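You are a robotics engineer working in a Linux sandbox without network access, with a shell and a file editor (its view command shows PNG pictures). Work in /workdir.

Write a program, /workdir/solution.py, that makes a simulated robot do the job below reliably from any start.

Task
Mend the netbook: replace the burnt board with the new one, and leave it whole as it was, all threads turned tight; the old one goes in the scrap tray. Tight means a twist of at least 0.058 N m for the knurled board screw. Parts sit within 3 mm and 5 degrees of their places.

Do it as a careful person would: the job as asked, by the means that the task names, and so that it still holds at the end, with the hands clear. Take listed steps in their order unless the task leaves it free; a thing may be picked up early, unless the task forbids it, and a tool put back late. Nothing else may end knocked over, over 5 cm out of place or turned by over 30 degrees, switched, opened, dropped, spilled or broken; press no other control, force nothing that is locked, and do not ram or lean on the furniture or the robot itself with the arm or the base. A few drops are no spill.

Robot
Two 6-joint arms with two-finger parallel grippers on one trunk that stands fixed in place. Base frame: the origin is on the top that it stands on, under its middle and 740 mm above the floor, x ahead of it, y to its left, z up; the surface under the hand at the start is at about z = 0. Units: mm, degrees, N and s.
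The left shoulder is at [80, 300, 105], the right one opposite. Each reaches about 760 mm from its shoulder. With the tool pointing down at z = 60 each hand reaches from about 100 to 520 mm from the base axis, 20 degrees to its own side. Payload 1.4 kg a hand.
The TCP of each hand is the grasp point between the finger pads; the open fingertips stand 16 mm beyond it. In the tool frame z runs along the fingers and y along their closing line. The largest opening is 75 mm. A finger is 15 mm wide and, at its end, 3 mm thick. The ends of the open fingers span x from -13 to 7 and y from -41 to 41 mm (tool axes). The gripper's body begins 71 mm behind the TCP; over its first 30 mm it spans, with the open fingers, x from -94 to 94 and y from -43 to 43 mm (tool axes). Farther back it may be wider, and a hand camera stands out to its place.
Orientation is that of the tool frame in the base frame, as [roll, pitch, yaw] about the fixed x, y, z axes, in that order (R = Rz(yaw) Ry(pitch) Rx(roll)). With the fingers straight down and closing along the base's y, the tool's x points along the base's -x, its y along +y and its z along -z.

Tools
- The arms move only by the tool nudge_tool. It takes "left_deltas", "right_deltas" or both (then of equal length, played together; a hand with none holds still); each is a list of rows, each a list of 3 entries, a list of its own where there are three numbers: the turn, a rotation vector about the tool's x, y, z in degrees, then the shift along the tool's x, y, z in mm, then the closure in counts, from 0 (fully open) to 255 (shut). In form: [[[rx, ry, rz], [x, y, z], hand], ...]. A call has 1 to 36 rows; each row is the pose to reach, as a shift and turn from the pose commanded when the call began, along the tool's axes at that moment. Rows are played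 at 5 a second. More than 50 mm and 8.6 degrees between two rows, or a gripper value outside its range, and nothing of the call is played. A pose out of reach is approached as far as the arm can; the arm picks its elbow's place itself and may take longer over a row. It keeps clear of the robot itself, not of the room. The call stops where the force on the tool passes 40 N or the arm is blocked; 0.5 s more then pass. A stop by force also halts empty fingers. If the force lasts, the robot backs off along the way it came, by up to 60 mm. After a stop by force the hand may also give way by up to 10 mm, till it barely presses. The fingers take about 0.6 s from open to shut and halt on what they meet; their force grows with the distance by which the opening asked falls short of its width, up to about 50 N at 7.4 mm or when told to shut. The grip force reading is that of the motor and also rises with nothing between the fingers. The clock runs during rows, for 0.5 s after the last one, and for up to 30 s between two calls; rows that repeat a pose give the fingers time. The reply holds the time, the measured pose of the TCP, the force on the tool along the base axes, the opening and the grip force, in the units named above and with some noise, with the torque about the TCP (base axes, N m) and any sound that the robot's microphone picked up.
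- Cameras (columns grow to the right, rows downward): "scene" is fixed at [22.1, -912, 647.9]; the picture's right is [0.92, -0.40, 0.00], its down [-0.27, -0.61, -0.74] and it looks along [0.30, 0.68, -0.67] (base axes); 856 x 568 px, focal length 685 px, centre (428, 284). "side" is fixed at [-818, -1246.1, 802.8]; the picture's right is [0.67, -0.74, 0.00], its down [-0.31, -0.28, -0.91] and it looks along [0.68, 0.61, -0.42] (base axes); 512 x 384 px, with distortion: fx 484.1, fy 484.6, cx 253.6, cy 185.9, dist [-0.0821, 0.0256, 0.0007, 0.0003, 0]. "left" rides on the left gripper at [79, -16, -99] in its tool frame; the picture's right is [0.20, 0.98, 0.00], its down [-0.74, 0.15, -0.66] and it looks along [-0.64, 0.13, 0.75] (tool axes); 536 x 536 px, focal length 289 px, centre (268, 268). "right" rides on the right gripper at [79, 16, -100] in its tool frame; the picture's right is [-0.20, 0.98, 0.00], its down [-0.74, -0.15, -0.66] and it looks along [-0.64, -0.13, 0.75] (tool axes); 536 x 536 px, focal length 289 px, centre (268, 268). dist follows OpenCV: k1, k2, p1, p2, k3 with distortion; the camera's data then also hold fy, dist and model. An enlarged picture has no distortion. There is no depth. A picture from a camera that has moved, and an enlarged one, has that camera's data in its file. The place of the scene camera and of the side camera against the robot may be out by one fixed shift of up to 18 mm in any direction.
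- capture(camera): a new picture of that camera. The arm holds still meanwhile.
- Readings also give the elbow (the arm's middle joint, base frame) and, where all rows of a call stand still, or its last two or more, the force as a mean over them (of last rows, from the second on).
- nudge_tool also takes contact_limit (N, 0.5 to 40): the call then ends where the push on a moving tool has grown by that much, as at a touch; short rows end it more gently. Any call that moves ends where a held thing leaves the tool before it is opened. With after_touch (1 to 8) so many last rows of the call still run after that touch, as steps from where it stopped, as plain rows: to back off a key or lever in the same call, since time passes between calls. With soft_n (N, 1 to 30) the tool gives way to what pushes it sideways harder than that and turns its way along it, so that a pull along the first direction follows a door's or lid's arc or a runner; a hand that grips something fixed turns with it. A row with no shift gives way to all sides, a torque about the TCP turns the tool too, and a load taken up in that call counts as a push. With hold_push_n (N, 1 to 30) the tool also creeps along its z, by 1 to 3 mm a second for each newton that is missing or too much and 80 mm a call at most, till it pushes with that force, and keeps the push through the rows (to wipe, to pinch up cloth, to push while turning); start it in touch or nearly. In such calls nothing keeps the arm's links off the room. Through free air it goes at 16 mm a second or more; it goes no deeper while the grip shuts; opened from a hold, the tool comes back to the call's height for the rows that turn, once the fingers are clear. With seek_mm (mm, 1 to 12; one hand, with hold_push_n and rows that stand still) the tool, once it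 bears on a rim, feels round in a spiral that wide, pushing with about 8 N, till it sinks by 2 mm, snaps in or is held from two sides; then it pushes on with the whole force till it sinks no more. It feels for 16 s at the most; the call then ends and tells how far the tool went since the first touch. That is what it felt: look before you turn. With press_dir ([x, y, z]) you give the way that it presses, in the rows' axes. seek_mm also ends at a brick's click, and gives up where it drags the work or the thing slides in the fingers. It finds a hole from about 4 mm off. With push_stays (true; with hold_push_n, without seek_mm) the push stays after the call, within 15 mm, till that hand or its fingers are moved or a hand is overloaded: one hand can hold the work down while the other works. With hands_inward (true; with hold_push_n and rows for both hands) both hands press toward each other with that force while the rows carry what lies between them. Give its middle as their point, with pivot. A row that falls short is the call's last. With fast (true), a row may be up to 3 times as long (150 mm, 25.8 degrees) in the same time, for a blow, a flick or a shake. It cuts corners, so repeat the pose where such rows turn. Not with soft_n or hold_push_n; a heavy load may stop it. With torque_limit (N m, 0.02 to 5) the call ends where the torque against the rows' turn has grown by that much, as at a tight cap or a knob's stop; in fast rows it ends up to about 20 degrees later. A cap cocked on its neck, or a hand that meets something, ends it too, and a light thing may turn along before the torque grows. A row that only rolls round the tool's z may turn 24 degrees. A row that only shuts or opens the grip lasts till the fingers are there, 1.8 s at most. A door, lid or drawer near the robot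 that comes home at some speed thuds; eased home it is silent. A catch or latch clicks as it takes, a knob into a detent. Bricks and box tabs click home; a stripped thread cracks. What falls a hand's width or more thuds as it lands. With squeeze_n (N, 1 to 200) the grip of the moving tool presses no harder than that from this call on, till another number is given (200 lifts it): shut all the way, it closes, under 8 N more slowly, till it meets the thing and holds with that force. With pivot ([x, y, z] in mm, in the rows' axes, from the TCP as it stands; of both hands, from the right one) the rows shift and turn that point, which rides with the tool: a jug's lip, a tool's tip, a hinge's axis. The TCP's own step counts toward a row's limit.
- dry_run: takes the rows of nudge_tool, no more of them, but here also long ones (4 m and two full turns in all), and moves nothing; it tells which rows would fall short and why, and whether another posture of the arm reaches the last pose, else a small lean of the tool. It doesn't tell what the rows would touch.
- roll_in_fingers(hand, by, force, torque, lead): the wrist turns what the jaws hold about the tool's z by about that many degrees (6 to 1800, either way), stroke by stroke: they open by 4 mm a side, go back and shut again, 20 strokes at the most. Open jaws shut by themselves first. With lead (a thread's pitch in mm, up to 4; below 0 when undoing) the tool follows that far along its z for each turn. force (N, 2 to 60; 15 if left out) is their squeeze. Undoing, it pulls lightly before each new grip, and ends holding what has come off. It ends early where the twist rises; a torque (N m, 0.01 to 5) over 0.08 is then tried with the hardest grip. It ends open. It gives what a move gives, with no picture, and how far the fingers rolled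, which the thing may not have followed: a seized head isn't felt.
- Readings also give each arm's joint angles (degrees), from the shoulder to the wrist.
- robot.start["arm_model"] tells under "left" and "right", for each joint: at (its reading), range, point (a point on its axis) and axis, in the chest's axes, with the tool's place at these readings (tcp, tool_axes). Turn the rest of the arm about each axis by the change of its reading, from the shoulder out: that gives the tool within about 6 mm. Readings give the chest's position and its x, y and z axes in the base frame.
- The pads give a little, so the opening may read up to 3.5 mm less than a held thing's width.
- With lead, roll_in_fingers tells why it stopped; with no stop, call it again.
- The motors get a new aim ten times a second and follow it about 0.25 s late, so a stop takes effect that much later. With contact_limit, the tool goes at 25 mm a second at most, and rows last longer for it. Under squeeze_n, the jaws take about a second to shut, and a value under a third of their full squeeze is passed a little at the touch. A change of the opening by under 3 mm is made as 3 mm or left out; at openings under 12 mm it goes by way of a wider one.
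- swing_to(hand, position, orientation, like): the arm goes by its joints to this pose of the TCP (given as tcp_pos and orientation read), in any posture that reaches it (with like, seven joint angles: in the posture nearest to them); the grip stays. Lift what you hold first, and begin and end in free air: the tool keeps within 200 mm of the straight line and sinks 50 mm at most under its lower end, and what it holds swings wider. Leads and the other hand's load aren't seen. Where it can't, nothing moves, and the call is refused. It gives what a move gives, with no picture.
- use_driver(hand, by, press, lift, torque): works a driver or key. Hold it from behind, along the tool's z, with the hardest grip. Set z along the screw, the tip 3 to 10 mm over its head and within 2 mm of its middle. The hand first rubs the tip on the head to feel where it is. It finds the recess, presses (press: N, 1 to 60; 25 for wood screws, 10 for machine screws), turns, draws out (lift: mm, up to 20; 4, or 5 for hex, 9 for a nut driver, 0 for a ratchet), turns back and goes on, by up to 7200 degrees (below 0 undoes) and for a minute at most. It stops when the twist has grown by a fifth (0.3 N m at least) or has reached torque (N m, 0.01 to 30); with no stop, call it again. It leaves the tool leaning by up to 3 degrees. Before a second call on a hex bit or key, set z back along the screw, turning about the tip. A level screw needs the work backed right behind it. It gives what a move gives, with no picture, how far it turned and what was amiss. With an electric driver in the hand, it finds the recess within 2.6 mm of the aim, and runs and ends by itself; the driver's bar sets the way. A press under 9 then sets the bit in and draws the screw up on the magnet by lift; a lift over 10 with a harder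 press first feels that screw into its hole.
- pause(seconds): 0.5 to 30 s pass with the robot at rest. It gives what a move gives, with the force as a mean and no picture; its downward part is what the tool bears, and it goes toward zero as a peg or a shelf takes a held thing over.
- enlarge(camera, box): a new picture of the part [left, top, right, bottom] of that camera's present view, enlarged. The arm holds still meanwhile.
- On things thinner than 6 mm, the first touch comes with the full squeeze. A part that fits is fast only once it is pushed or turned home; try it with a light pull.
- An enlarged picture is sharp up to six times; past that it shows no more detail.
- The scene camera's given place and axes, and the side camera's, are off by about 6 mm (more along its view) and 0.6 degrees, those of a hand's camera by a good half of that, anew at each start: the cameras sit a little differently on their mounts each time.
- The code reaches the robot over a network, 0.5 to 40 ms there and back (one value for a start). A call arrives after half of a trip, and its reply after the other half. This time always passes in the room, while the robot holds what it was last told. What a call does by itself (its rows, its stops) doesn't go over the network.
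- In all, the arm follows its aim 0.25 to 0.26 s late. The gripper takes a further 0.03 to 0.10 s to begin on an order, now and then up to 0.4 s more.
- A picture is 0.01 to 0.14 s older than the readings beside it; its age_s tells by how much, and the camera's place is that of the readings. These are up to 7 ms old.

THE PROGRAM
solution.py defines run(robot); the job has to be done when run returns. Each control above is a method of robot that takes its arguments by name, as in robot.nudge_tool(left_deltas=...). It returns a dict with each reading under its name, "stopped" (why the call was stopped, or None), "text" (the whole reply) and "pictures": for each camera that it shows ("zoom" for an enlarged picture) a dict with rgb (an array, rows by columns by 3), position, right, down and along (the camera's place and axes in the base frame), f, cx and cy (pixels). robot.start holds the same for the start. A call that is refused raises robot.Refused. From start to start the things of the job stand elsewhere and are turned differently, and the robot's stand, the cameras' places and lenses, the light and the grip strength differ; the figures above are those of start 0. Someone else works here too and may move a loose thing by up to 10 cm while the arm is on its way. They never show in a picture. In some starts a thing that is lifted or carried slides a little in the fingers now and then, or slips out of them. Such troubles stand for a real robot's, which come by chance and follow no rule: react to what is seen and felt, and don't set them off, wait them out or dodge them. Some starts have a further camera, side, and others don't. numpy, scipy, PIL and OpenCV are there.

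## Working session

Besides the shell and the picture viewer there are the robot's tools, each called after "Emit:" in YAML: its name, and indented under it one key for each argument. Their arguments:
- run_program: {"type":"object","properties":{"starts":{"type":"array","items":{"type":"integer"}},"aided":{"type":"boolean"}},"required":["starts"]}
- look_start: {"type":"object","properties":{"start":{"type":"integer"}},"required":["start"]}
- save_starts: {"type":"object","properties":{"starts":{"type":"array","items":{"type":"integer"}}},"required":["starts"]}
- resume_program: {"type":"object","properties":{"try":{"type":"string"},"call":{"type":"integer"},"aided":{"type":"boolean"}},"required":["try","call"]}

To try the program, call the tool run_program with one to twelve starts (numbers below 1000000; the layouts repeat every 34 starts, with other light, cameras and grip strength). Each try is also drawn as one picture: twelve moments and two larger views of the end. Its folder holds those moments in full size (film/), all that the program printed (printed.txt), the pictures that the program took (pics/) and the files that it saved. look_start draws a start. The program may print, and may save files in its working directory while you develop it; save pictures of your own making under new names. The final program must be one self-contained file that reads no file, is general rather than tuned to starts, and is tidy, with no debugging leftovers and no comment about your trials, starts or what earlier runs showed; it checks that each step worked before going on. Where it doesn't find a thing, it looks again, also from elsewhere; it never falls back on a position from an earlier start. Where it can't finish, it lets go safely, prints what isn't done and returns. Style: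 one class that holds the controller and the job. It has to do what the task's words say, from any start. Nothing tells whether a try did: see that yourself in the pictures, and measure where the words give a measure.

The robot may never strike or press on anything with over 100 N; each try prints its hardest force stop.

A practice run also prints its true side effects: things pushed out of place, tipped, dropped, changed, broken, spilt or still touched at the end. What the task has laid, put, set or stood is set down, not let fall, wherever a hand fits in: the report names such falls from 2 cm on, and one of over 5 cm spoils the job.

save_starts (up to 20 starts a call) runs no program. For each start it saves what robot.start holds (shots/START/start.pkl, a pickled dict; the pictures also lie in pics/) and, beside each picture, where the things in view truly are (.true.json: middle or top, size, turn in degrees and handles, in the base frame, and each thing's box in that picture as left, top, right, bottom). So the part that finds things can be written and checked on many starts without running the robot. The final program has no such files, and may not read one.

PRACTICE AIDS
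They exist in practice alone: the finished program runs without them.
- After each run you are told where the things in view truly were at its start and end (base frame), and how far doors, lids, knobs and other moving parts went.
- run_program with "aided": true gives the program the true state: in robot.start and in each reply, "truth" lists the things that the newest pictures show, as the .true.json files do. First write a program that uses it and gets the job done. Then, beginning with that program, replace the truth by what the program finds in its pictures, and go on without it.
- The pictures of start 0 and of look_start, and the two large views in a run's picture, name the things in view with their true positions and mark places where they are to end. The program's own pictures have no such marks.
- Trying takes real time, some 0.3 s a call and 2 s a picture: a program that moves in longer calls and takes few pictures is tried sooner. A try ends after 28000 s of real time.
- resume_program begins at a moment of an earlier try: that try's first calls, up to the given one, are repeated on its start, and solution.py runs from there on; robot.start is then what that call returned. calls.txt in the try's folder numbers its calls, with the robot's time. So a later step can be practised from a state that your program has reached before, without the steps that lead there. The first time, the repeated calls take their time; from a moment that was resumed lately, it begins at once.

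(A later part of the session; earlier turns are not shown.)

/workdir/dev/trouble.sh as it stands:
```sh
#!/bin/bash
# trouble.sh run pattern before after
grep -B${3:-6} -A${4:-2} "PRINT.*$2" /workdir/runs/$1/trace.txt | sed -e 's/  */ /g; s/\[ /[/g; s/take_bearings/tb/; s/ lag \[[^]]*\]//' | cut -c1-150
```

Emit:
run_program:
  starts: [25,27,28,1,8,15,18,19,33,3,10,13]
  aided: true

```text
start 25: the program ran to its end; ended at 1206 s after 1101 calls; force stops 0; side effects: none; picture: runs/036_start25/film.png
truly, at the start (base frame, mm): new board middle [418.0, 4.0, 16.0], turned -10.0 degrees; knurled board screw middle [403.0, -167.0, 19.0], turned -90.0 degrees; knurled board screw middle [336.0, -167.0, 19.0], turned -90.0 degrees; knurled board screw middle [336.0, -272.0, 19.0], turned -90.0 degrees; netbook cooler middle [382.0, -303.0, 20.0], turned -90.0 degrees; netbook battery middle [289.0, -257.0, 18.0], turned -90.0 degrees; burnt board middle [366.0, -219.0, 21.0], turned -90.0 degrees; scrap top [374.0, -514.0, 4.0], turned -97.0 degrees; red power plug middle [292.0, 223.0, 6.0], turned 180.0 degrees; yellow network plug middle [327.0, 167.0, 7.0], turned 180.0 degrees; netbook leaflet middle [603.0, -275.0, 133.0], turned -89.0 degrees; wiring chart middle [603.0, 375.0, 133.0], turned -90.0 degrees; black power plug middle [222.0, 218.0, 6.0], turned 180.0 degrees; green data plug middle [257.0, 163.0, 5.0], turned 180.0 degrees; scrap tray middle [374.0, -514.0, 13.0], turned -97.0 degrees; blue data plug middle [187.0, 173.0, 5.0], turned 180.0 degrees
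truly, at the end (base frame, mm): new board middle [366.0, -219.0, 21.0], turned -90.0 degrees; knurled board screw middle [403.0, -167.0, 19.0], turned -168.0 degrees; knurled board screw middle [336.0, -168.0, 19.0], turned -165.0 degrees; knurled board screw middle [336.0, -272.0, 19.0], turned -171.0 degrees; netbook cooler middle [382.0, -303.0, 20.0], turned -90.0 degrees; netbook battery middle [288.0, -258.0, 18.0], turned -90.0 degrees; burnt board middle [373.0, -514.0, 10.0], turned 83.0 degrees; scrap top [374.0, -514.0, 4.0], turned -97.0 degrees; red power plug middle [292.0, 223.0, 6.0], turned 180.0 degrees; yellow network plug middle [327.0, 167.0, 7.0], turned 180.0 degrees; wiring chart middle [603.0, 375.0, 133.0], turned -90.0 degrees; black power plug middle [222.0, 218.0, 6.0], turned 180.0 degrees; green data plug middle [257.0, 163.0, 5.0], turned 180.0 degrees; blue data plug middle [187.0, 173.0, 5.0], turned 180.0 degrees; scrap tray middle [374.0, -514.0, 13.0], turned -97.0 degrees; foam pad middle [388.0, 24.0, 5.0], turned -80.0 degrees
Trouble in taking the battery out: the battery slipped out of the fingers.
Trouble in taking the cooler off: the cooler slipped out of the fingers.
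Trouble in scrapping the burnt board: the burnt board slipped out of the fingers.
Trouble in fitting the new board: the new board slipped out of the fingers.
Trouble in fitting the battery: the battery slipped out of the fingers.
mended; twists [0.103, 0.115, 0.117]
real time 1175 cpu 67

start 27: the program ran to its end; ended at 1300 s after 1272 calls; force stops 0; side effects: none; picture: runs/036_start27/film.png
truly, at the start (base frame, mm): new board middle [488.0, -28.0, 15.0], turned 15.0 degrees; knurled board screw middle [403.0, -217.0, 19.0], turned -90.0 degrees; knurled board screw middle [336.0, -217.0, 19.0], turned -90.0 degrees; knurled board screw middle [336.0, -322.0, 19.0], turned -90.0 degrees; netbook cooler middle [382.0, -353.0, 20.0], turned -90.0 degrees; netbook battery middle [289.0, -307.0, 18.0], turned -90.0 degrees; burnt board middle [366.0, -269.0, 21.0], turned -90.0 degrees; scrap top [408.0, -558.0, 4.0], turned -86.0 degrees; wiring chart middle [603.0, 325.0, 133.0], turned -90.0 degrees; red power plug middle [292.0, 173.0, 6.0], turned 180.0 degrees; netbook leaflet middle [606.0, -364.0, 133.0], turned -89.0 degrees; yellow network plug middle [327.0, 117.0, 7.0], turned 180.0 degrees; black power plug middle [222.0, 168.0, 6.0], turned 180.0 degrees; green data plug middle [257.0, 113.0, 5.0], turned 180.0 degrees; foam pad middle [407.0, -60.0, 5.0], turned -108.0 degrees; scrap tray middle [408.0, -558.0, 13.0], turned -86.0 degrees
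truly, at the end (base frame, mm): new board middle [366.0, -269.0, 21.0], turned -90.0 degrees; knurled board screw middle [403.0, -218.0, 19.0], turned 119.0 degrees; knurled board screw middle [336.0, -217.0, 19.0], turned -178.0 degrees; knurled board screw middle [336.0, -322.0, 19.0], turned -165.0 degrees; netbook cooler middle [382.0, -353.0, 20.0], turned -90.0 degrees; netbook battery middle [288.0, -308.0, 18.0], turned -90.0 degrees; burnt board middle [411.0, -563.0, 10.0], turned -86.0 degrees; scrap top [408.0, -558.0, 4.0], turned -86.0 degrees; wiring chart middle [603.0, 325.0, 133.0], turned -90.0 degrees; red power plug middle [292.0, 173.0, 6.0], turned 180.0 degrees; yellow network plug middle [327.0, 117.0, 7.0], turned 180.0 degrees; black power plug middle [222.0, 168.0, 6.0], turned 180.0 degrees; green data plug middle [257.0, 113.0, 5.0], turned 180.0 degrees; foam pad middle [407.0, -60.0, 5.0], turned -108.0 degrees; blue data plug middle [187.0, 123.0, 5.0], turned 180.0 degrees; scrap tray middle [408.0, -558.0, 13.0], turned -86.0 degrees
Trouble in taking the battery out: the battery slipped out of the fingers.
Trouble in scrapping the burnt board: the burnt board slipped out of the fingers.
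Trouble in tightening the second screw: the hand does not come to rest at its aim.
Trouble in tightening the second screw: the hand does not come to rest at its aim.
Trouble in fitting the cooler: the cooler slipped out of the fingers.
Trouble in fitting the battery: the battery slipped out of the fingers.
mended; twists [0.131, 0.139, 0.111]
real time 1356 cpu 76

start 28: the program ran to its end; ended at 1174 s after 1112 calls; force stops 0; side effects: none; picture: runs/036_start28/film.png
truly, at the start (base frame, mm): new board middle [355.0, 35.0, 17.0], turned 84.0 degrees; knurled board screw middle [403.0, -167.0, 19.0], turned -90.0 degrees; knurled board screw middle [336.0, -167.0, 19.0], turned -90.0 degrees; knurled board screw middle [336.0, -272.0, 19.0], turned -90.0 degrees; netbook cooler middle [382.0, -303.0, 20.0], turned -90.0 degrees; netbook battery middle [289.0, -257.0, 18.0], turned -90.0 degrees; burnt board middle [366.0, -219.0, 21.0], turned -90.0 degrees; scrap top [384.0, -529.0, 4.0], turned -87.0 degrees; red power plug middle [292.0, 223.0, 6.0], turned 180.0 degrees; netbook leaflet middle [588.0, -234.0, 133.0], turned -91.0 degrees; wiring chart middle [603.0, 375.0, 133.0], turned -90.0 degrees; black power plug middle [222.0, 218.0, 6.0], turned 180.0 degrees; scrap tray middle [384.0, -529.0, 13.0], turned -87.0 degrees; blue data plug middle [187.0, 173.0, 5.0], turned 180.0 degrees; foam pad middle [390.0, 7.0, 5.0], turned -85.0 degrees
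truly, at the end (base frame, mm): new board middle [366.0, -219.0, 21.0], turned -90.0 degrees; knurled board screw middle [403.0, -167.0, 19.0], turned -172.0 degrees; knurled board screw middle [336.0, -168.0, 19.0], turned -170.0 degrees; knurled board screw middle [336.0, -272.0, 19.0], turned -178.0 degrees; netbook cooler middle [382.0, -303.0, 20.0], turned -90.0 degrees; netbook battery middle [288.0, -257.0, 18.0], turned -90.0 degrees; burnt board middle [385.0, -532.0, 10.0], turned -87.0 degrees; scrap top [384.0, -529.0, 4.0], turned -87.0 degrees; red power plug middle [292.0, 223.0, 6.0], turned 180.0 degrees; yellow network plug middle [327.0, 167.0, 7.0], turned 180.0 degrees; wiring chart middle [603.0, 375.0, 133.0], turned -90.0 degrees; blue data plug middle [187.0, 173.0, 5.0], turned 180.0 degrees; netbook leaflet middle [588.0, -234.0, 133.0], turned -91.0 degrees; scrap tray middle [384.0, -529.0, 13.0], turned -87.0 degrees; foam pad middle [390.0, 7.0, 5.0], turned -85.0 degrees
Trouble in scrapping the burnt board: the burnt board slipped out of the fingers.
Trouble in fitting the new board: the new board slipped out of the fingers.
Trouble in fitting the battery: the battery did not go home.
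mended; twists [0.112, 0.097, 0.124]
real time 1159 cpu 65

start 1: the program ran to its end; ended at 1255 s after 1138 calls; force stops 0; side effects: none; picture: runs/036_start1/film.png
truly, at the start (base frame, mm): new board middle [288.0, 55.0, 17.0], turned 157.0 degrees; knurled board screw middle [353.0, -167.0, 19.0], turned -90.0 degrees; knurled board screw middle [286.0, -167.0, 19.0], turned -90.0 degrees; knurled board screw middle [286.0, -272.0, 19.0], turned -90.0 degrees; netbook cooler middle [332.0, -303.0, 20.0], turned -90.0 degrees; netbook battery middle [239.0, -257.0, 18.0], turned -90.0 degrees; burnt board middle [316.0, -219.0, 21.0], turned -90.0 degrees; scrap top [238.0, -520.0, 4.0], turned -76.0 degrees; netbook leaflet middle [532.0, -240.0, 133.0], turned -89.0 degrees; wiring chart middle [553.0, 375.0, 133.0], turned -90.0 degrees; red power plug middle [242.0, 223.0, 6.0], turned 180.0 degrees; yellow network plug middle [277.0, 167.0, 7.0], turned 180.0 degrees; green data plug middle [207.0, 163.0, 5.0], turned 180.0 degrees; black power plug middle [172.0, 218.0, 6.0], turned 180.0 degrees; scrap tray middle [238.0, -520.0, 13.0], turned -76.0 degrees; foam pad middle [338.0, -21.0, 5.0], turned -116.0 degrees
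truly, at the end (base frame, mm): new board middle [316.0, -220.0, 21.0], turned -91.0 degrees; knurled board screw middle [353.0, -167.0, 19.0], turned -176.0 degrees; knurled board screw middle [286.0, -168.0, 19.0], turned -174.0 degrees; knurled board screw middle [286.0, -272.0, 19.0], turned 174.0 degrees; netbook cooler middle [332.0, -303.0, 20.0], turned -90.0 degrees; netbook battery middle [206.0, -500.0, 26.0], turned -75.0 degrees; burnt board middle [241.0, -515.0, 10.0], turned -76.0 degrees; scrap top [242.0, -519.0, 4.0], turned -75.0 degrees; scrap tray middle [242.0, -519.0, 13.0], turned -75.0 degrees; wiring chart middle [553.0, 375.0, 133.0], turned -90.0 degrees; red power plug middle [242.0, 223.0, 6.0], turned 180.0 degrees; yellow network plug middle [277.0, 167.0, 7.0], turned 180.0 degrees; green data plug middle [207.0, 163.0, 5.0], turned 180.0 degrees; black power plug middle [172.0, 218.0, 6.0], turned 180.0 degrees; blue data plug middle [137.0, 173.0, 5.0], turned 180.0 degrees; foam pad middle [338.0, -21.0, 5.0], turned -116.0 degrees
Trouble in clearing the screw rack: the new board slipped out of the fingers.
Trouble in fitting the new board: the new board slipped out of the fingers.
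Trouble in fitting the cooler: the cooler slipped out of the fingers.
Trouble in fitting the battery: the battery slipped out of the fingers.
Trouble in fitting the battery: the hand has come down on something.
Trouble in fitting the battery: the fingers did not close properly on the battery.
Trouble in fitting the battery: the fingers did not close properly on the battery.
Trouble in fitting the battery: the fingers did not close properly on the battery.
Trouble in fitting the battery: the fingers did not close properly on the battery.
GAVE UP at fitting the battery
real time 1214 cpu 69

start 8: the program ran to its end; ended at 1251 s after 1204 calls; force stops 0; side effects: none; picture: runs/036_start8/film.png
truly, at the start (base frame, mm): new board middle [204.0, -110.0, 18.0], turned 131.0 degrees; knurled board screw middle [236.0, -267.0, 19.0], turned -90.0 degrees; knurled board screw middle [236.0, -372.0, 19.0], turned -90.0 degrees; netbook cooler middle [282.0, -403.0, 20.0], turned -90.0 degrees; netbook battery middle [189.0, -357.0, 18.0], turned -90.0 degrees; burnt board middle [266.0, -319.0, 21.0], turned -90.0 degrees; scrap top [237.0, -627.0, 4.0], turned -96.0 degrees; wiring chart middle [503.0, 275.0, 133.0], turned -90.0 degrees; scrap tray middle [237.0, -627.0, 13.0], turned -96.0 degrees; red power plug middle [192.0, 123.0, 6.0], turned 180.0 degrees; yellow network plug middle [227.0, 67.0, 7.0], turned 180.0 degrees; netbook leaflet middle [494.0, -429.0, 133.0], turned -88.0 degrees; black power plug middle [122.0, 118.0, 6.0], turned 180.0 degrees; green data plug middle [157.0, 63.0, 5.0], turned 180.0 degrees; blue data plug middle [87.0, 73.0, 5.0], turned 180.0 degrees; foam pad middle [306.0, -101.0, 5.0], turned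 -85.0 degrees
truly, at the end (base frame, mm): new board middle [266.0, -319.0, 21.0], turned -90.0 degrees; knurled board screw middle [303.0, -268.0, 19.0], turned -172.0 degrees; knurled board screw middle [236.0, -268.0, 19.0], turned -172.0 degrees; knurled board screw middle [236.0, -372.0, 19.0], turned -169.0 degrees; netbook cooler middle [282.0, -403.0, 20.0], turned -90.0 degrees; netbook battery middle [188.0, -358.0, 18.0], turned -90.0 degrees; burnt board middle [237.0, -627.0, 10.0], turned -96.0 degrees; scrap top [237.0, -627.0, 4.0], turned -96.0 degrees; wiring chart middle [503.0, 275.0, 133.0], turned -90.0 degrees; netbook leaflet middle [494.0, -429.0, 133.0], turned -88.0 degrees; scrap tray middle [237.0, -627.0, 13.0], turned -96.0 degrees; red power plug middle [192.0, 123.0, 6.0], turned 180.0 degrees; foam pad middle [306.0, -101.0, 5.0], turned -85.0 degrees; yellow network plug middle [227.0, 67.0, 7.0], turned 180.0 degrees; black power plug middle [122.0, 118.0, 6.0], turned 180.0 degrees; green data plug middle [157.0, 63.0, 5.0], turned 180.0 degrees
Trouble in clearing the screw rack: the new board slipped out of the fingers.
Trouble in taking the battery out: the battery slipped out of the fingers.
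Trouble in fitting the new board: the new board slipped out of the fingers.
Trouble in fitting the cooler: the cooler slipped out of the fingers.
Trouble in fitting the battery: the battery slipped out of the fingers.
mended; twists [0.116, 0.117, 0.102]
real time 1241 cpu 80

start 15: the program ran to its end; ended at 1227 s after 1111 calls; force stops 0; side effects: none; picture: runs/036_start15/film.png
truly, at the start (base frame, mm): new board middle [493.0, 21.0, 6.0], turned 121.0 degrees; knurled board screw middle [353.0, -167.0, 19.0], turned -90.0 degrees; knurled board screw middle [286.0, -167.0, 19.0], turned -90.0 degrees; knurled board screw middle [286.0, -272.0, 19.0], turned -90.0 degrees; netbook cooler middle [332.0, -303.0, 20.0], turned -90.0 degrees; netbook battery middle [239.0, -257.0, 18.0], turned -90.0 degrees; burnt board middle [316.0, -219.0, 21.0], turned -90.0 degrees; scrap top [338.0, -534.0, 4.0], turned -96.0 degrees; netbook leaflet middle [549.0, -291.0, 133.0], turned -89.0 degrees; wiring chart middle [553.0, 375.0, 133.0], turned -90.0 degrees; red power plug middle [242.0, 223.0, 6.0], turned 180.0 degrees; yellow network plug middle [277.0, 167.0, 7.0], turned 180.0 degrees; green data plug middle [207.0, 163.0, 5.0], turned 180.0 degrees; black power plug middle [172.0, 218.0, 6.0], turned 180.0 degrees; scrap tray middle [338.0, -534.0, 13.0], turned -96.0 degrees; blue data plug middle [137.0, 173.0, 5.0], turned 180.0 degrees
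truly, at the end (base frame, mm): new board middle [316.0, -219.0, 21.0], turned -90.0 degrees; knurled board screw middle [353.0, -168.0, 19.0], turned -167.0 degrees; knurled board screw middle [286.0, -168.0, 19.0], turned -173.0 degrees; knurled board screw middle [286.0, -272.0, 19.0], turned 175.0 degrees; netbook cooler middle [332.0, -303.0, 20.0], turned -90.0 degrees; netbook battery middle [239.0, -258.0, 18.0], turned -90.0 degrees; burnt board middle [338.0, -535.0, 10.0], turned -97.0 degrees; scrap top [338.0, -534.0, 4.0], turned -96.0 degrees; wiring chart middle [553.0, 375.0, 133.0], turned -90.0 degrees; red power plug middle [242.0, 223.0, 6.0], turned 180.0 degrees; yellow network plug middle [277.0, 167.0, 7.0], turned 180.0 degrees; netbook leaflet middle [549.0, -291.0, 133.0], turned -89.0 degrees; green data plug middle [207.0, 163.0, 5.0], turned 180.0 degrees; black power plug middle [172.0, 218.0, 6.0], turned 180.0 degrees; foam pad middle [337.0, -5.0, 5.0], turned -90.0 degrees; scrap tray middle [338.0, -534.0, 13.0], turned -96.0 degrees
Trouble in clearing the screw rack: the new board slipped out of the fingers.
Trouble in taking the battery out: the battery slipped out of the fingers.
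Trouble in fitting the new board: the new board slipped out of the fingers.
Trouble in fitting the cooler: the cooler slipped out of the fingers.
Trouble in fitting the battery: the battery slipped out of the fingers.
mended; twists [0.117, 0.098, 0.094]
real time 1215 cpu 70

start 18: the program ran to its end; ended at 1261 s after 1109 calls; force stops 0; side effects: none; picture: runs/036_start18/film.png
truly, at the start (base frame, mm): new board middle [310.0, 38.0, 18.0], turned 35.0 degrees; knurled board screw middle [403.0, -167.0, 19.0], turned -90.0 degrees; knurled board screw middle [336.0, -167.0, 19.0], turned -90.0 degrees; knurled board screw middle [336.0, -272.0, 19.0], turned -90.0 degrees; netbook cooler middle [382.0, -303.0, 20.0], turned -90.0 degrees; netbook battery middle [289.0, -257.0, 18.0], turned -90.0 degrees; burnt board middle [366.0, -219.0, 21.0], turned -90.0 degrees; scrap top [375.0, -516.0, 4.0], turned -95.0 degrees; yellow network plug middle [327.0, 167.0, 7.0], turned 180.0 degrees; netbook leaflet middle [587.0, -305.0, 133.0], turned -89.0 degrees; wiring chart middle [603.0, 375.0, 133.0], turned -90.0 degrees; black power plug middle [222.0, 218.0, 6.0], turned 180.0 degrees; green data plug middle [257.0, 163.0, 5.0], turned 180.0 degrees; scrap tray middle [375.0, -516.0, 13.0], turned -95.0 degrees; blue data plug middle [187.0, 173.0, 5.0], turned 180.0 degrees; foam pad middle [390.0, -8.0, 5.0], turned -91.0 degrees
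truly, at the end (base frame, mm): new board middle [366.0, -219.0, 21.0], turned -90.0 degrees; knurled board screw middle [403.0, -168.0, 19.0], turned -178.0 degrees; knurled board screw middle [336.0, -167.0, 19.0], turned -164.0 degrees; knurled board screw middle [336.0, -271.0, 19.0], turned -178.0 degrees; netbook cooler middle [382.0, -303.0, 20.0], turned -90.0 degrees; netbook battery middle [288.0, -257.0, 18.0], turned -90.0 degrees; burnt board middle [376.0, -517.0, 10.0], turned -94.0 degrees; scrap top [376.0, -517.0, 4.0], turned -95.0 degrees; yellow network plug middle [327.0, 167.0, 7.0], turned 180.0 degrees; wiring chart middle [603.0, 375.0, 133.0], turned -90.0 degrees; black power plug middle [222.0, 218.0, 6.0], turned 180.0 degrees; green data plug middle [257.0, 163.0, 5.0], turned 180.0 degrees; blue data plug middle [187.0, 173.0, 5.0], turned 180.0 degrees; netbook leaflet middle [587.0, -305.0, 133.0], turned -89.0 degrees; scrap tray middle [376.0, -517.0, 13.0], turned -95.0 degrees; foam pad middle [390.0, -8.0, 5.0], turned -91.0 degrees
Trouble in clearing the screw rack: the new board slipped out of the fingers.
Trouble in taking the battery out: the battery slipped out of the fingers.
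Trouble in taking the cooler off: the cooler slipped out of the fingers.
Trouble in scrapping the burnt board: the burnt board slipped out of the fingers.
Trouble in fitting the new board: the new board slipped out of the fingers.
Trouble in fitting the cooler: the cooler slipped out of the fingers.
Trouble in fitting the battery: the battery slipped out of the fingers.
mended; twists [0.128, 0.1, 0.097]
real time 1249 cpu 76

start 19: the program ran to its end; ended at 554 s after 523 calls; force stops 0; side effects: none; picture: runs/036_start19/film.png
truly, at the start (base frame, mm): new board middle [304.0, 10.0, 18.0], turned 20.0 degrees; knurled board screw middle [353.0, -167.0, 19.0], turned -90.0 degrees; knurled board screw middle [286.0, -167.0, 19.0], turned -90.0 degrees; knurled board screw middle [286.0, -272.0, 19.0], turned -90.0 degrees; netbook cooler middle [332.0, -303.0, 20.0], turned -90.0 degrees; netbook battery middle [239.0, -257.0, 18.0], turned -90.0 degrees; burnt board middle [316.0, -219.0, 21.0], turned -90.0 degrees; scrap top [220.0, -520.0, 4.0], turned -85.0 degrees; netbook leaflet middle [542.0, -285.0, 133.0], turned -90.0 degrees; wiring chart middle [553.0, 375.0, 133.0], turned -90.0 degrees; red power plug middle [242.0, 223.0, 6.0], turned 180.0 degrees; yellow network plug middle [277.0, 167.0, 7.0], turned 180.0 degrees; green data plug middle [207.0, 163.0, 5.0], turned 180.0 degrees; black power plug middle [172.0, 218.0, 6.0], turned 180.0 degrees; scrap tray middle [220.0, -520.0, 13.0], turned -85.0 degrees; foam pad middle [334.0, -18.0, 5.0], turned -85.0 degrees
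truly, at the end (base frame, mm): new board middle [60.0, -577.0, 6.0], turned 179.0 degrees; knurled board screw middle [243.0, -6.0, 15.0], turned -78.0 degrees; knurled board screw middle [241.0, -36.0, 15.0], turned -89.0 degrees; knurled board screw middle [301.0, -237.0, 21.0], turned 0.0 degrees; netbook cooler middle [167.0, -19.0, 8.0], turned -81.0 degrees; netbook battery middle [-64.0, -544.0, 8.0], turned -106.0 degrees; burnt board middle [316.0, -219.0, 21.0], turned -90.0 degrees; scrap top [220.0, -520.0, 4.0], turned -85.0 degrees; wiring chart middle [553.0, 375.0, 133.0], turned -90.0 degrees; foam pad middle [334.0, -18.0, 5.0], turned -85.0 degrees; green data plug middle [207.0, 163.0, 5.0], turned 180.0 degrees; black power plug middle [172.0, 218.0, 6.0], turned 180.0 degrees; blue data plug middle [137.0, 173.0, 5.0], turned 180.0 degrees; netbook leaflet middle [542.0, -285.0, 133.0], turned -90.0 degrees; scrap tray middle [220.0, -520.0, 13.0], turned -85.0 degrees
Trouble in storing the third screw: the third screw slipped out of the fingers.
Trouble in storing the third screw: the third screw does not stand in its hole.
Trouble in storing the third screw: the third screw does not stand in its hole.
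Trouble in storing the third screw: the third screw does not stand in its hole.
Trouble in storing the third screw: the third screw does not stand in its hole.
Trouble in storing the third screw: the third screw does not stand in its hole.
GAVE UP at storing the third screw
real time 545 cpu 36

start 33: the program ran to its end; ended at 1290 s after 1175 calls; force stops 0; side effects: none; picture: runs/036_start33/film.png
truly, at the start (base frame, mm): new board middle [466.0, 37.0, 13.0], turned 84.0 degrees; knurled board screw middle [403.0, -167.0, 19.0], turned -90.0 degrees; knurled board screw middle [336.0, -167.0, 19.0], turned -90.0 degrees; knurled board screw middle [336.0, -272.0, 19.0], turned -90.0 degrees; netbook cooler middle [382.0, -303.0, 20.0], turned -90.0 degrees; netbook battery middle [289.0, -257.0, 18.0], turned -90.0 degrees; burnt board middle [366.0, -219.0, 21.0], turned -90.0 degrees; scrap top [353.0, -546.0, 4.0], turned -86.0 degrees; red power plug middle [292.0, 223.0, 6.0], turned 180.0 degrees; netbook leaflet middle [581.0, -272.0, 133.0], turned -90.0 degrees; yellow network plug middle [327.0, 167.0, 7.0], turned 180.0 degrees; wiring chart middle [603.0, 375.0, 133.0], turned -90.0 degrees; black power plug middle [222.0, 218.0, 6.0], turned 180.0 degrees; green data plug middle [257.0, 163.0, 5.0], turned 180.0 degrees; blue data plug middle [187.0, 173.0, 5.0], turned 180.0 degrees; scrap tray middle [353.0, -546.0, 13.0], turned -86.0 degrees
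truly, at the end (base frame, mm): new board middle [365.0, -220.0, 21.0], turned -90.0 degrees; knurled board screw middle [403.0, -167.0, 19.0], turned -167.0 degrees; knurled board screw middle [336.0, -167.0, 19.0], turned -173.0 degrees; knurled board screw middle [336.0, -271.0, 19.0], turned -177.0 degrees; netbook cooler middle [349.0, -399.0, 18.0], turned -87.0 degrees; netbook battery middle [227.0, -544.0, 8.0], turned -74.0 degrees; burnt board middle [357.0, -550.0, 10.0], turned -87.0 degrees; scrap top [354.0, -551.0, 4.0], turned -86.0 degrees; red power plug middle [292.0, 223.0, 6.0], turned 180.0 degrees; yellow network plug middle [327.0, 167.0, 7.0], turned 180.0 degrees; scrap tray middle [354.0, -551.0, 13.0], turned -86.0 degrees; wiring chart middle [603.0, 375.0, 133.0], turned -90.0 degrees; black power plug middle [222.0, 218.0, 6.0], turned 180.0 degrees; green data plug middle [257.0, 163.0, 5.0], turned 180.0 degrees; blue data plug middle [187.0, 173.0, 5.0], turned 180.0 degrees; netbook leaflet middle [581.0, -272.0, 133.0], turned -90.0 degrees
Trouble in taking the battery out: the battery slipped out of the fingers.
Trouble in taking the battery out: the hand has come down on something.
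Trouble in scrapping the burnt board: the burnt board slipped out of the fingers.
Trouble in fitting the new board: the new board slipped out of the fingers.
Trouble in fitting the cooler: the cooler slipped out of the fingers.
Trouble in fitting the cooler: the fingers did not close properly on the cooler.
Trouble in fitting the cooler: the fingers did not close properly on the cooler.
Trouble in fitting the cooler: the fingers did not close properly on the cooler.
Trouble in fitting the cooler: the fingers did not close properly on the cooler.
Trouble in fitting the cooler: the fingers did not close properly on the cooler.
GAVE UP at fitting the cooler
real time 1283 cpu 77

start 3: the program ran to its end; ended at 1144 s after 1043 calls; force stops 0; side effects: none; picture: runs/036_start3/film.png
truly, at the start (base frame, mm): new board middle [297.0, -138.0, 18.0], turned -20.0 degrees; knurled board screw middle [403.0, -267.0, 19.0], turned -90.0 degrees; knurled board screw middle [336.0, -267.0, 19.0], turned -90.0 degrees; knurled board screw middle [336.0, -372.0, 19.0], turned -90.0 degrees; netbook cooler middle [382.0, -403.0, 20.0], turned -90.0 degrees; netbook battery middle [289.0, -357.0, 18.0], turned -90.0 degrees; burnt board middle [366.0, -319.0, 21.0], turned -90.0 degrees; scrap top [374.0, -620.0, 4.0], turned -90.0 degrees; wiring chart middle [603.0, 275.0, 133.0], turned -90.0 degrees; netbook leaflet middle [593.0, -393.0, 133.0], turned -92.0 degrees; foam pad middle [387.0, -105.0, 5.0], turned -90.0 degrees; red power plug middle [292.0, 123.0, 6.0], turned 180.0 degrees; yellow network plug middle [327.0, 67.0, 7.0], turned 180.0 degrees; black power plug middle [222.0, 118.0, 6.0], turned 180.0 degrees; green data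 plug middle [257.0, 63.0, 5.0], turned 180.0 degrees; scrap tray middle [374.0, -620.0, 13.0], turned -90.0 degrees
truly, at the end (base frame, mm): new board middle [366.0, -319.0, 21.0], turned -90.0 degrees; knurled board screw middle [403.0, -268.0, 19.0], turned -166.0 degrees; knurled board screw middle [336.0, -267.0, 19.0], turned -157.0 degrees; knurled board screw middle [336.0, -372.0, 19.0], turned -165.0 degrees; netbook cooler middle [382.0, -403.0, 20.0], turned -90.0 degrees; netbook battery middle [288.0, -357.0, 18.0], turned -90.0 degrees; burnt board middle [374.0, -622.0, 10.0], turned -90.0 degrees; scrap top [374.0, -620.0, 4.0], turned -90.0 degrees; wiring chart middle [603.0, 275.0, 133.0], turned -90.0 degrees; red power plug middle [292.0, 123.0, 6.0], turned 180.0 degrees; yellow network plug middle [327.0, 67.0, 7.0], turned 180.0 degrees; black power plug middle [222.0, 118.0, 6.0], turned 180.0 degrees; foam pad middle [387.0, -105.0, 5.0], turned -90.0 degrees; netbook leaflet middle [593.0, -393.0, 133.0], turned -92.0 degrees; green data plug middle [257.0, 63.0, 5.0], turned 180.0 degrees; scrap tray middle [374.0, -620.0, 13.0], turned -90.0 degrees
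Trouble in clearing the screw rack: the new board slipped out of the fingers.
Trouble in taking the cooler off: the cooler slipped out of the fingers.
Trouble in fitting the new board: the new board slipped out of the fingers.
Trouble in fitting the cooler: the cooler slipped out of the fingers.
mended; twists [0.098, 0.094, 0.119]
real time 1122 cpu 73

start 10: the program ran to its end; ended at 1332 s after 1147 calls; force stops 0; side effects: none; picture: runs/036_start10/film.png
truly, at the start (base frame, mm): new board middle [463.0, 39.0, 15.0], turned 172.0 degrees; knurled board screw middle [403.0, -167.0, 19.0], turned -90.0 degrees; knurled board screw middle [336.0, -167.0, 19.0], turned -90.0 degrees; knurled board screw middle [336.0, -272.0, 19.0], turned -90.0 degrees; netbook cooler middle [382.0, -303.0, 20.0], turned -90.0 degrees; netbook battery middle [289.0, -257.0, 18.0], turned -90.0 degrees; burnt board middle [366.0, -219.0, 21.0], turned -90.0 degrees; scrap top [400.0, -525.0, 4.0], turned -83.0 degrees; yellow network plug middle [327.0, 167.0, 7.0], turned 180.0 degrees; netbook leaflet middle [602.0, -302.0, 133.0], turned -91.0 degrees; wiring chart middle [603.0, 375.0, 133.0], turned -90.0 degrees; black power plug middle [222.0, 218.0, 6.0], turned 180.0 degrees; green data plug middle [257.0, 163.0, 5.0], turned 180.0 degrees; scrap tray middle [400.0, -525.0, 13.0], turned -83.0 degrees; blue data plug middle [187.0, 173.0, 5.0], turned 180.0 degrees; foam pad middle [406.0, 8.0, 5.0], turned -78.0 degrees
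truly, at the end (base frame, mm): new board middle [366.0, -219.0, 21.0], turned -90.0 degrees; knurled board screw middle [403.0, -168.0, 19.0], turned 179.0 degrees; knurled board screw middle [336.0, -168.0, 19.0], turned -168.0 degrees; knurled board screw middle [336.0, -272.0, 19.0], turned -180.0 degrees; netbook cooler middle [382.0, -303.0, 20.0], turned -90.0 degrees; netbook battery middle [288.0, -258.0, 18.0], turned -90.0 degrees; burnt board middle [401.0, -525.0, 10.0], turned -83.0 degrees; scrap top [400.0, -525.0, 4.0], turned -83.0 degrees; yellow network plug middle [327.0, 167.0, 7.0], turned 180.0 degrees; wiring chart middle [603.0, 375.0, 133.0], turned -90.0 degrees; black power plug middle [222.0, 218.0, 6.0], turned 180.0 degrees; green data plug middle [257.0, 163.0, 5.0], turned 180.0 degrees; blue data plug middle [187.0, 173.0, 5.0], turned 180.0 degrees; scrap tray middle [400.0, -525.0, 13.0], turned -83.0 degrees; netbook leaflet middle [602.0, -302.0, 133.0], turned -91.0 degrees; foam pad middle [406.0, 8.0, 5.0], turned -78.0 degrees
Trouble in clearing the screw rack: the new board is not where it was last seen.
Trouble in clearing the screw rack: the new board slipped out of the fingers.
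Trouble in taking the battery out: the battery slipped out of the fingers.
Trouble in taking the cooler off: the cooler slipped out of the fingers.
Trouble in scrapping the burnt board: the burnt board slipped out of the fingers.
Trouble in fitting the new board: the new board slipped out of the fingers.
Trouble in fitting the cooler: the cooler slipped out of the fingers.
Trouble in fitting the battery: the battery slipped out of the fingers.
mended; twists [0.133, 0.119, 0.098]
real time 1341 cpu 110

start 13: the program ran to its end; ended at 1242 s after 1154 calls; force stops 0; side effects: none; picture: runs/036_start13/film.png
truly, at the start (base frame, mm): new board middle [345.0, 50.0, 17.0], turned -16.0 degrees; knurled board screw middle [403.0, -167.0, 19.0], turned -90.0 degrees; knurled board screw middle [336.0, -167.0, 19.0], turned -90.0 degrees; knurled board screw middle [336.0, -272.0, 19.0], turned -90.0 degrees; netbook cooler middle [382.0, -303.0, 20.0], turned -90.0 degrees; netbook battery middle [289.0, -257.0, 18.0], turned -90.0 degrees; burnt board middle [366.0, -219.0, 21.0], turned -90.0 degrees; scrap top [352.0, -520.0, 4.0], turned -87.0 degrees; yellow network plug middle [327.0, 167.0, 7.0], turned 180.0 degrees; netbook leaflet middle [588.0, -276.0, 133.0], turned -88.0 degrees; wiring chart middle [603.0, 375.0, 133.0], turned -90.0 degrees; black power plug middle [222.0, 218.0, 6.0], turned 180.0 degrees; green data plug middle [257.0, 163.0, 5.0], turned 180.0 degrees; scrap tray middle [352.0, -520.0, 13.0], turned -87.0 degrees; blue data plug middle [187.0, 173.0, 5.0], turned 180.0 degrees; foam pad middle [387.0, -5.0, 5.0], turned -90.0 degrees
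truly, at the end (base frame, mm): new board middle [366.0, -219.0, 21.0], turned -91.0 degrees; knurled board screw middle [403.0, -167.0, 19.0], turned -177.0 degrees; knurled board screw middle [336.0, -168.0, 19.0], turned -173.0 degrees; knurled board screw middle [336.0, -271.0, 19.0], turned -168.0 degrees; netbook cooler middle [382.0, -303.0, 20.0], turned -90.0 degrees; netbook battery middle [288.0, -258.0, 18.0], turned -90.0 degrees; burnt board middle [359.0, -522.0, 10.0], turned -87.0 degrees; scrap top [352.0, -520.0, 4.0], turned -87.0 degrees; yellow network plug middle [327.0, 167.0, 7.0], turned 180.0 degrees; wiring chart middle [603.0, 375.0, 133.0], turned -90.0 degrees; black power plug middle [222.0, 218.0, 6.0], turned 180.0 degrees; green data plug middle [257.0, 163.0, 5.0], turned 180.0 degrees; blue data plug middle [187.0, 173.0, 5.0], turned 180.0 degrees; scrap tray middle [352.0, -520.0, 13.0], turned -87.0 degrees; netbook leaflet middle [588.0, -276.0, 133.0], turned -88.0 degrees; foam pad middle [387.0, -6.0, 5.0], turned -90.0 degrees
Trouble in clearing the screw rack: the new board slipped out of the fingers.
Trouble in taking the battery out: the battery slipped out of the fingers.
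Trouble in scrapping the burnt board: the burnt board slipped out of the fingers.
Trouble in fitting the new board: the new board slipped out of the fingers.
Trouble in fitting the battery: the battery slipped out of the fingers.
Trouble in fitting the battery: the battery slipped out of the fingers.
mended; twists [0.101, 0.103, 0.122]
real time 1223 cpu 75
```

```bash
cd /workdir; dev/trouble.sh 036_start27 "come to rest" 16 0 | cut -c1-120; dev/trouble.sh 036_start19 "slipped" 12 0
```

```text
839 see_head 56/1.00 56/1.00 [0.14 0.1 0.45 0. 0. 0.49] at [72.23 100.45 29.89 0. 162.22] grip 
840 roll [70.86 98.05 33.92 0.47 -96.96] 8.0 59.9 F [2.2, -1.7, 12.3] Mz 0.05 t 881.8
841 roll [73.61 112.01 32.43 2.67 128.25] 18.8 0.1 F [3.3, 5.8, 7.5] Mz -0.06 t 884.7
842 tb 401/0.74 [0.2 4.26 -0.11 -0.24 0.06 0.44] at [73.82 116.28 32.32 2.44 128.69]
844 tb 388/0.73 [-0.38 1.47 0.1 0.24 -0.03 0.21] at [73.77 115.84 32.54 3.89 128.71]
846 tb 389/0.73 [0.09 0.4 0.29 0.1 -0.02 0.04] at [72.56 114.49 32.74 4.74 128.14]
848 tb 389/0.74 [0.34 -0.63 -0.5 -0.11 0.09 -0.05] at [72.41 114.36 32.49 4.67 127.6 ]
850 tb 388/0.73 [0.11 -0.16 0.19 0.1 -0.04 -0.04] at [72.46 114.43 32.46 4.21 127.46]
852 tb 387/0.73 [-0.02 0.42 -0.03 0.01 -0.05 0.05] at [72.34 114.45 32.44 4.2 127.81]
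854 tb 387/0.73 [-0.05 0.02 -0.12 -0.03 0.08 -0.01] at [72.29 114.48 32.33 4.17 127.8 ]
856 tb 386/0.73 [-0.17 0.08 -0.04 -0.02 0.02 0.02] at [72.33 114.45 32.34 4.13 127.82]
858 tb 387/0.72 [0.13 0.07 0.23 0. -0.08 0.03] at [72.26 114.42 32.41 4.17 128.05]
860 tb 380/0.71 [0.01 0.04 0.05 0.05 -0.01 0.07] at [72.2 114.35 32.41 4.41 128.01]
862 tb 385/0.72 [-0.04 0.03 -0.09 -0.01 0.02 -0. ] at [72.16 114.38 32.33 4.4 128.01]
864 tb 386/0.73 [0.04 -0.16 0.06 -0.04 0.04 -0.03] at [72.3 114.31 32.4 4.43 127.58]
865 line_up FAILED the hand does not come to rest at its aim ['387/0.73', '386/0.73', '387/0.72', '380/0.71', '385/0.72'
865 PRINT Trouble in tightening the second screw: the hand does not come to rest at its aim.
--
916 see_head 56/1.00 56/1.00 [0.24 0.12 -0.07 0. -0. -1.42] at [72.33 100.47 28.7 0. 18.75] grip 
917 roll [71.37 99.84 33.23 0.32 -96.79] 8.0 60.5 F [4.2, -2.6, 8.4] Mz 0.08 t 951.0
918 roll [73.93 112.52 32.72 3.12 128.31] 18.8 0.0 F [2.2, 7.1, 5.4] Mz -0.07 t 954.0
919 tb 392/0.73 [-0.32 3.71 -0.24 -0.03 0.1 0.32] at [73.61 116.23 32.48 3.06 128.63]
921 tb 385/0.73 [0.41 1.5 -0.02 0.27 -0.07 0.29] at [73.44 115.86 32.45 4.08 128.91]
923 tb 376/0.72 [-0.21 0.12 0.09 -0.02 0.04 0.08] at [73.62 115.74 32.55 4.54 128.19]
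925 tb 382/0.73 [0.32 0.13 0.39 0.07 -0.08 -0.08] at [73.54 115.67 32.54 4.61 128.02]
927 tb 385/0.74 [-0.32 0.18 -0.13 -0.03 -0.05 0.07] at [73.64 115.62 32.44 4.57 127.49]
929 tb 390/0.75 [0.14 -0.05 -0.07 0.01 -0.03 -0.04] at [73.49 115.57 32.44 4.76 127.74]
931 tb 391/0.75 [-0.01 -0.02 0.03 0.01 -0.01 0. ] at [73.48 115.55 32.47 4.77 127.74]
933 tb 388/0.74 [-0.01 0.2 -0.01 0.02 0. 0.02] at [73.47 115.55 32.46 4.78 127.76]
935 tb 388/0.74 [-0.04 -0.02 -0. 0.05 -0. -0.01] at [73.43 115.53 32.46 4.83 127.75]
937 tb 384/0.74 [0.05 -0.66 0.06 -0.07 0.08 -0.11] at [73.47 115.59 32.41 4.78 127.95]
939 tb 380/0.73 [0.19 -0.29 -0.03 0.01 -0.01 -0.1 ] at [73.32 115.63 32.35 4.56 128.05]
941 tb 381/0.73 [-0. 0.16 -0.09 -0.03 -0. 0.09] at [73.22 115.59 32.43 4.63 128.13]
942 line_up FAILED the hand does not come to rest at its aim ['391/0.75', '388/0.74', '388/0.74', '384/0.74', '380/0.73'
942 PRINT Trouble in tightening the second screw: the hand does not come to rest at its aim.
416 see_head 56/1.00 12/0.21 [0.55 -0.29 -0.34 0. 0. 2.45] at [5.55 -4.29 30.62 0. -140.41] grip 
417 roll [6.04 -4.97 35.26 0.82 117.2 ] 8.2 54.0 F [3.1, 0.4, 3.1] Mz -0.09 t 472.4
418 hold third screw 8.2 53.9
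419 tb 604/0.84 [-0.32 0.58 0.34 -1.08 0.38 -0.08] at [5.62 -4.39 35.6 1.9 117.11]
420 see_head 56/1.00 56/1.00 [0.28 0.02 -0.04 -0. -0. 0.95] at [5.28 -3.98 30.89 0. 84.85] grip [-0.65 0.02 4.7 ]
426 see_head 56/1.00 56/1.00 [-0.01 -0.01 -0. -0. -0. 0.15] at [5.56 -3.12 39.76 0.37 85.2 ] grip [-0.65 0.04 4.7 ]
427 lift_screw True
427 ## checkpoint after undoing the third screw t 478.0
427 ==== storing the third screw
428 !! None stopped in row 8 (right hand): the held thing left the tool; the commanded pose is now the measured one
428 ?? ['stopped in row 8 (right hand): the held thing left the tool; the commanded pose is now the measured one']
428 travel FAILED the third screw slipped out of the fingers []
428 PRINT Trouble in storing the third screw: the third screw slipped out of the fingers.
```

```bash
cd /workdir; dev/trouble.sh 036_start28 "go home" 10 12 | cut -c1-130; for r in 036_start1 036_start33; do dev/trouble.sh $r "close properly" 3 0 | head -4| cut -c1-140; done
```

```text
1071 refit battery 172/1.00 [-0.02 -0.02 -0.01 0.02 0.06 -0.02] at [-57.45 7.38 17.55 0.32 0.29]
1071 tb 455/0.83 [0.2 -0.51 0.64 0.1 -0.06 0.05] at [-57.11 0.62 39.84 0.21 -89.64]
1073 refit battery 172/1.00 [0.01 0.02 0.02 0.01 -0.02 0. ] at [-55.25 9.25 17.45 0.24 0.14]
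1073 tb 467/0.83 [-0.34 -0.38 -0.67 0.01 0.13 -0.08] at [-55.46 2.57 38.4 0.14 -89.92]
1075 refit battery 172/1.00 [-0. 0. -0.01 -0. 0.02 -0. ] at [-54.76 10.08 17.6 0.22 -0.14]
1075 tb 469/0.83 [0.18 0.61 -0.1 -0.12 -0.04 0.22] at [-54.46 4.27 39.09 0.1 -89.9 ]
1075 line_up calls 5 [-0.48 -0.65 0.51 0. -0.15 -0.08]
1080 press (4, 14) calls 5 [0.15 0.78 -4.36] F [2.4, -2.4, 8.2] over 1.4 False
1081 refit battery 172/1.00 [0.02 0.02 0.03 0.05 -0.06 0.01] at [-54.46 11.48 13.16 0.24 0.18]
1081 tb 468/0.81 [0.31 -0.59 0.56 0.07 -0.1 -0.25] at [-54. 4.47 35.29 0.24 -90.05]
1081 PRINT Trouble in fitting the battery: the battery did not go home.
1083 travel [-54.94 3.63 56.58 0.17 -89.99] miss [1.46 2.41 1.72] F [1.7, 2.5, 0.4]
1084 refit battery 162/1.00 [-0.01 0.01 0. -0. 0.06 0.01] at [-56.59 7.5 33.25 0.44 0.07]
1084 tb 452/0.84 [-0.05 0.24 0.36 0.18 0. 0.08] at [-56.44 1.46 55.22 0.15 -89.85]
1086 refit battery 172/1.00 [-0. -0.01 -0.01 0.02 0.01 -0.01] at [-56.3 8.18 18.49 0.37 0.33]
1086 tb 458/0.83 [0.18 -0.65 -0.26 0.01 -0.03 -0.12] at [-55.89 1.2 39.84 0.12 -89.76]
1088 refit battery 172/1.00 [-0. -0.01 -0.01 -0.01 0.01 0. ] at [-55.03 9.76 17.37 0.12 -0.08]
1088 tb 479/0.84 [-0.3 -0.68 -0.07 -0. 0.06 -0.07] at [-55.3 2.77 38.92 0.27 -90.13]
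1090 refit battery 172/1.00 [0. -0. 0. 0. 0. -0.] at [-55.14 9.03 17.32 0.01 -0.15]
1090 tb 487/0.85 [0.09 0.12 -0.11 -0.1 -0.01 0.02] at [-55.01 2.8 38.81 0.28 -90.11]
1092 refit battery 172/1.00 [-0. 0.01 0. 0.02 0.02 -0.01] at [-55.37 9.89 17.2 0.09 0.06]
1092 tb 471/0.82 [0.25 0.08 0.01 0. 0. -0. ] at [-55.06 3.66 38.82 0.28 -89.92]
1092 line_up calls 7 [0.11 -0.01 0.78 0.08 -0.02 -0.05]
1089 refit battery 172/1.00 [0.75 0.59 0.22 -0.07 -0.06 0.14] at [-91.17 -232.55 19.47 8.74 15.87]
1089 line_up calls 1 [0.23 -0.47 -0.92 0.35 -0.02 0.01]
1091 hold FAILED the fingers did not close properly on the battery []
1091 PRINT Trouble in fitting the battery: the fingers did not close properly on the battery.
1104 refit cooler 297/0.89 [0.23 0.45 -0.11 0.02 0.04 0.09] at [15.88 -159. 8.09 16.6 3.82]
1104 line_up calls 23 [-0.3 0.64 -0.23 0.37 0.17 0.12]
1106 hold FAILED the fingers did not close properly on the cooler []
1106 PRINT Trouble in fitting the cooler: the fingers did not close properly on the cooler.
```

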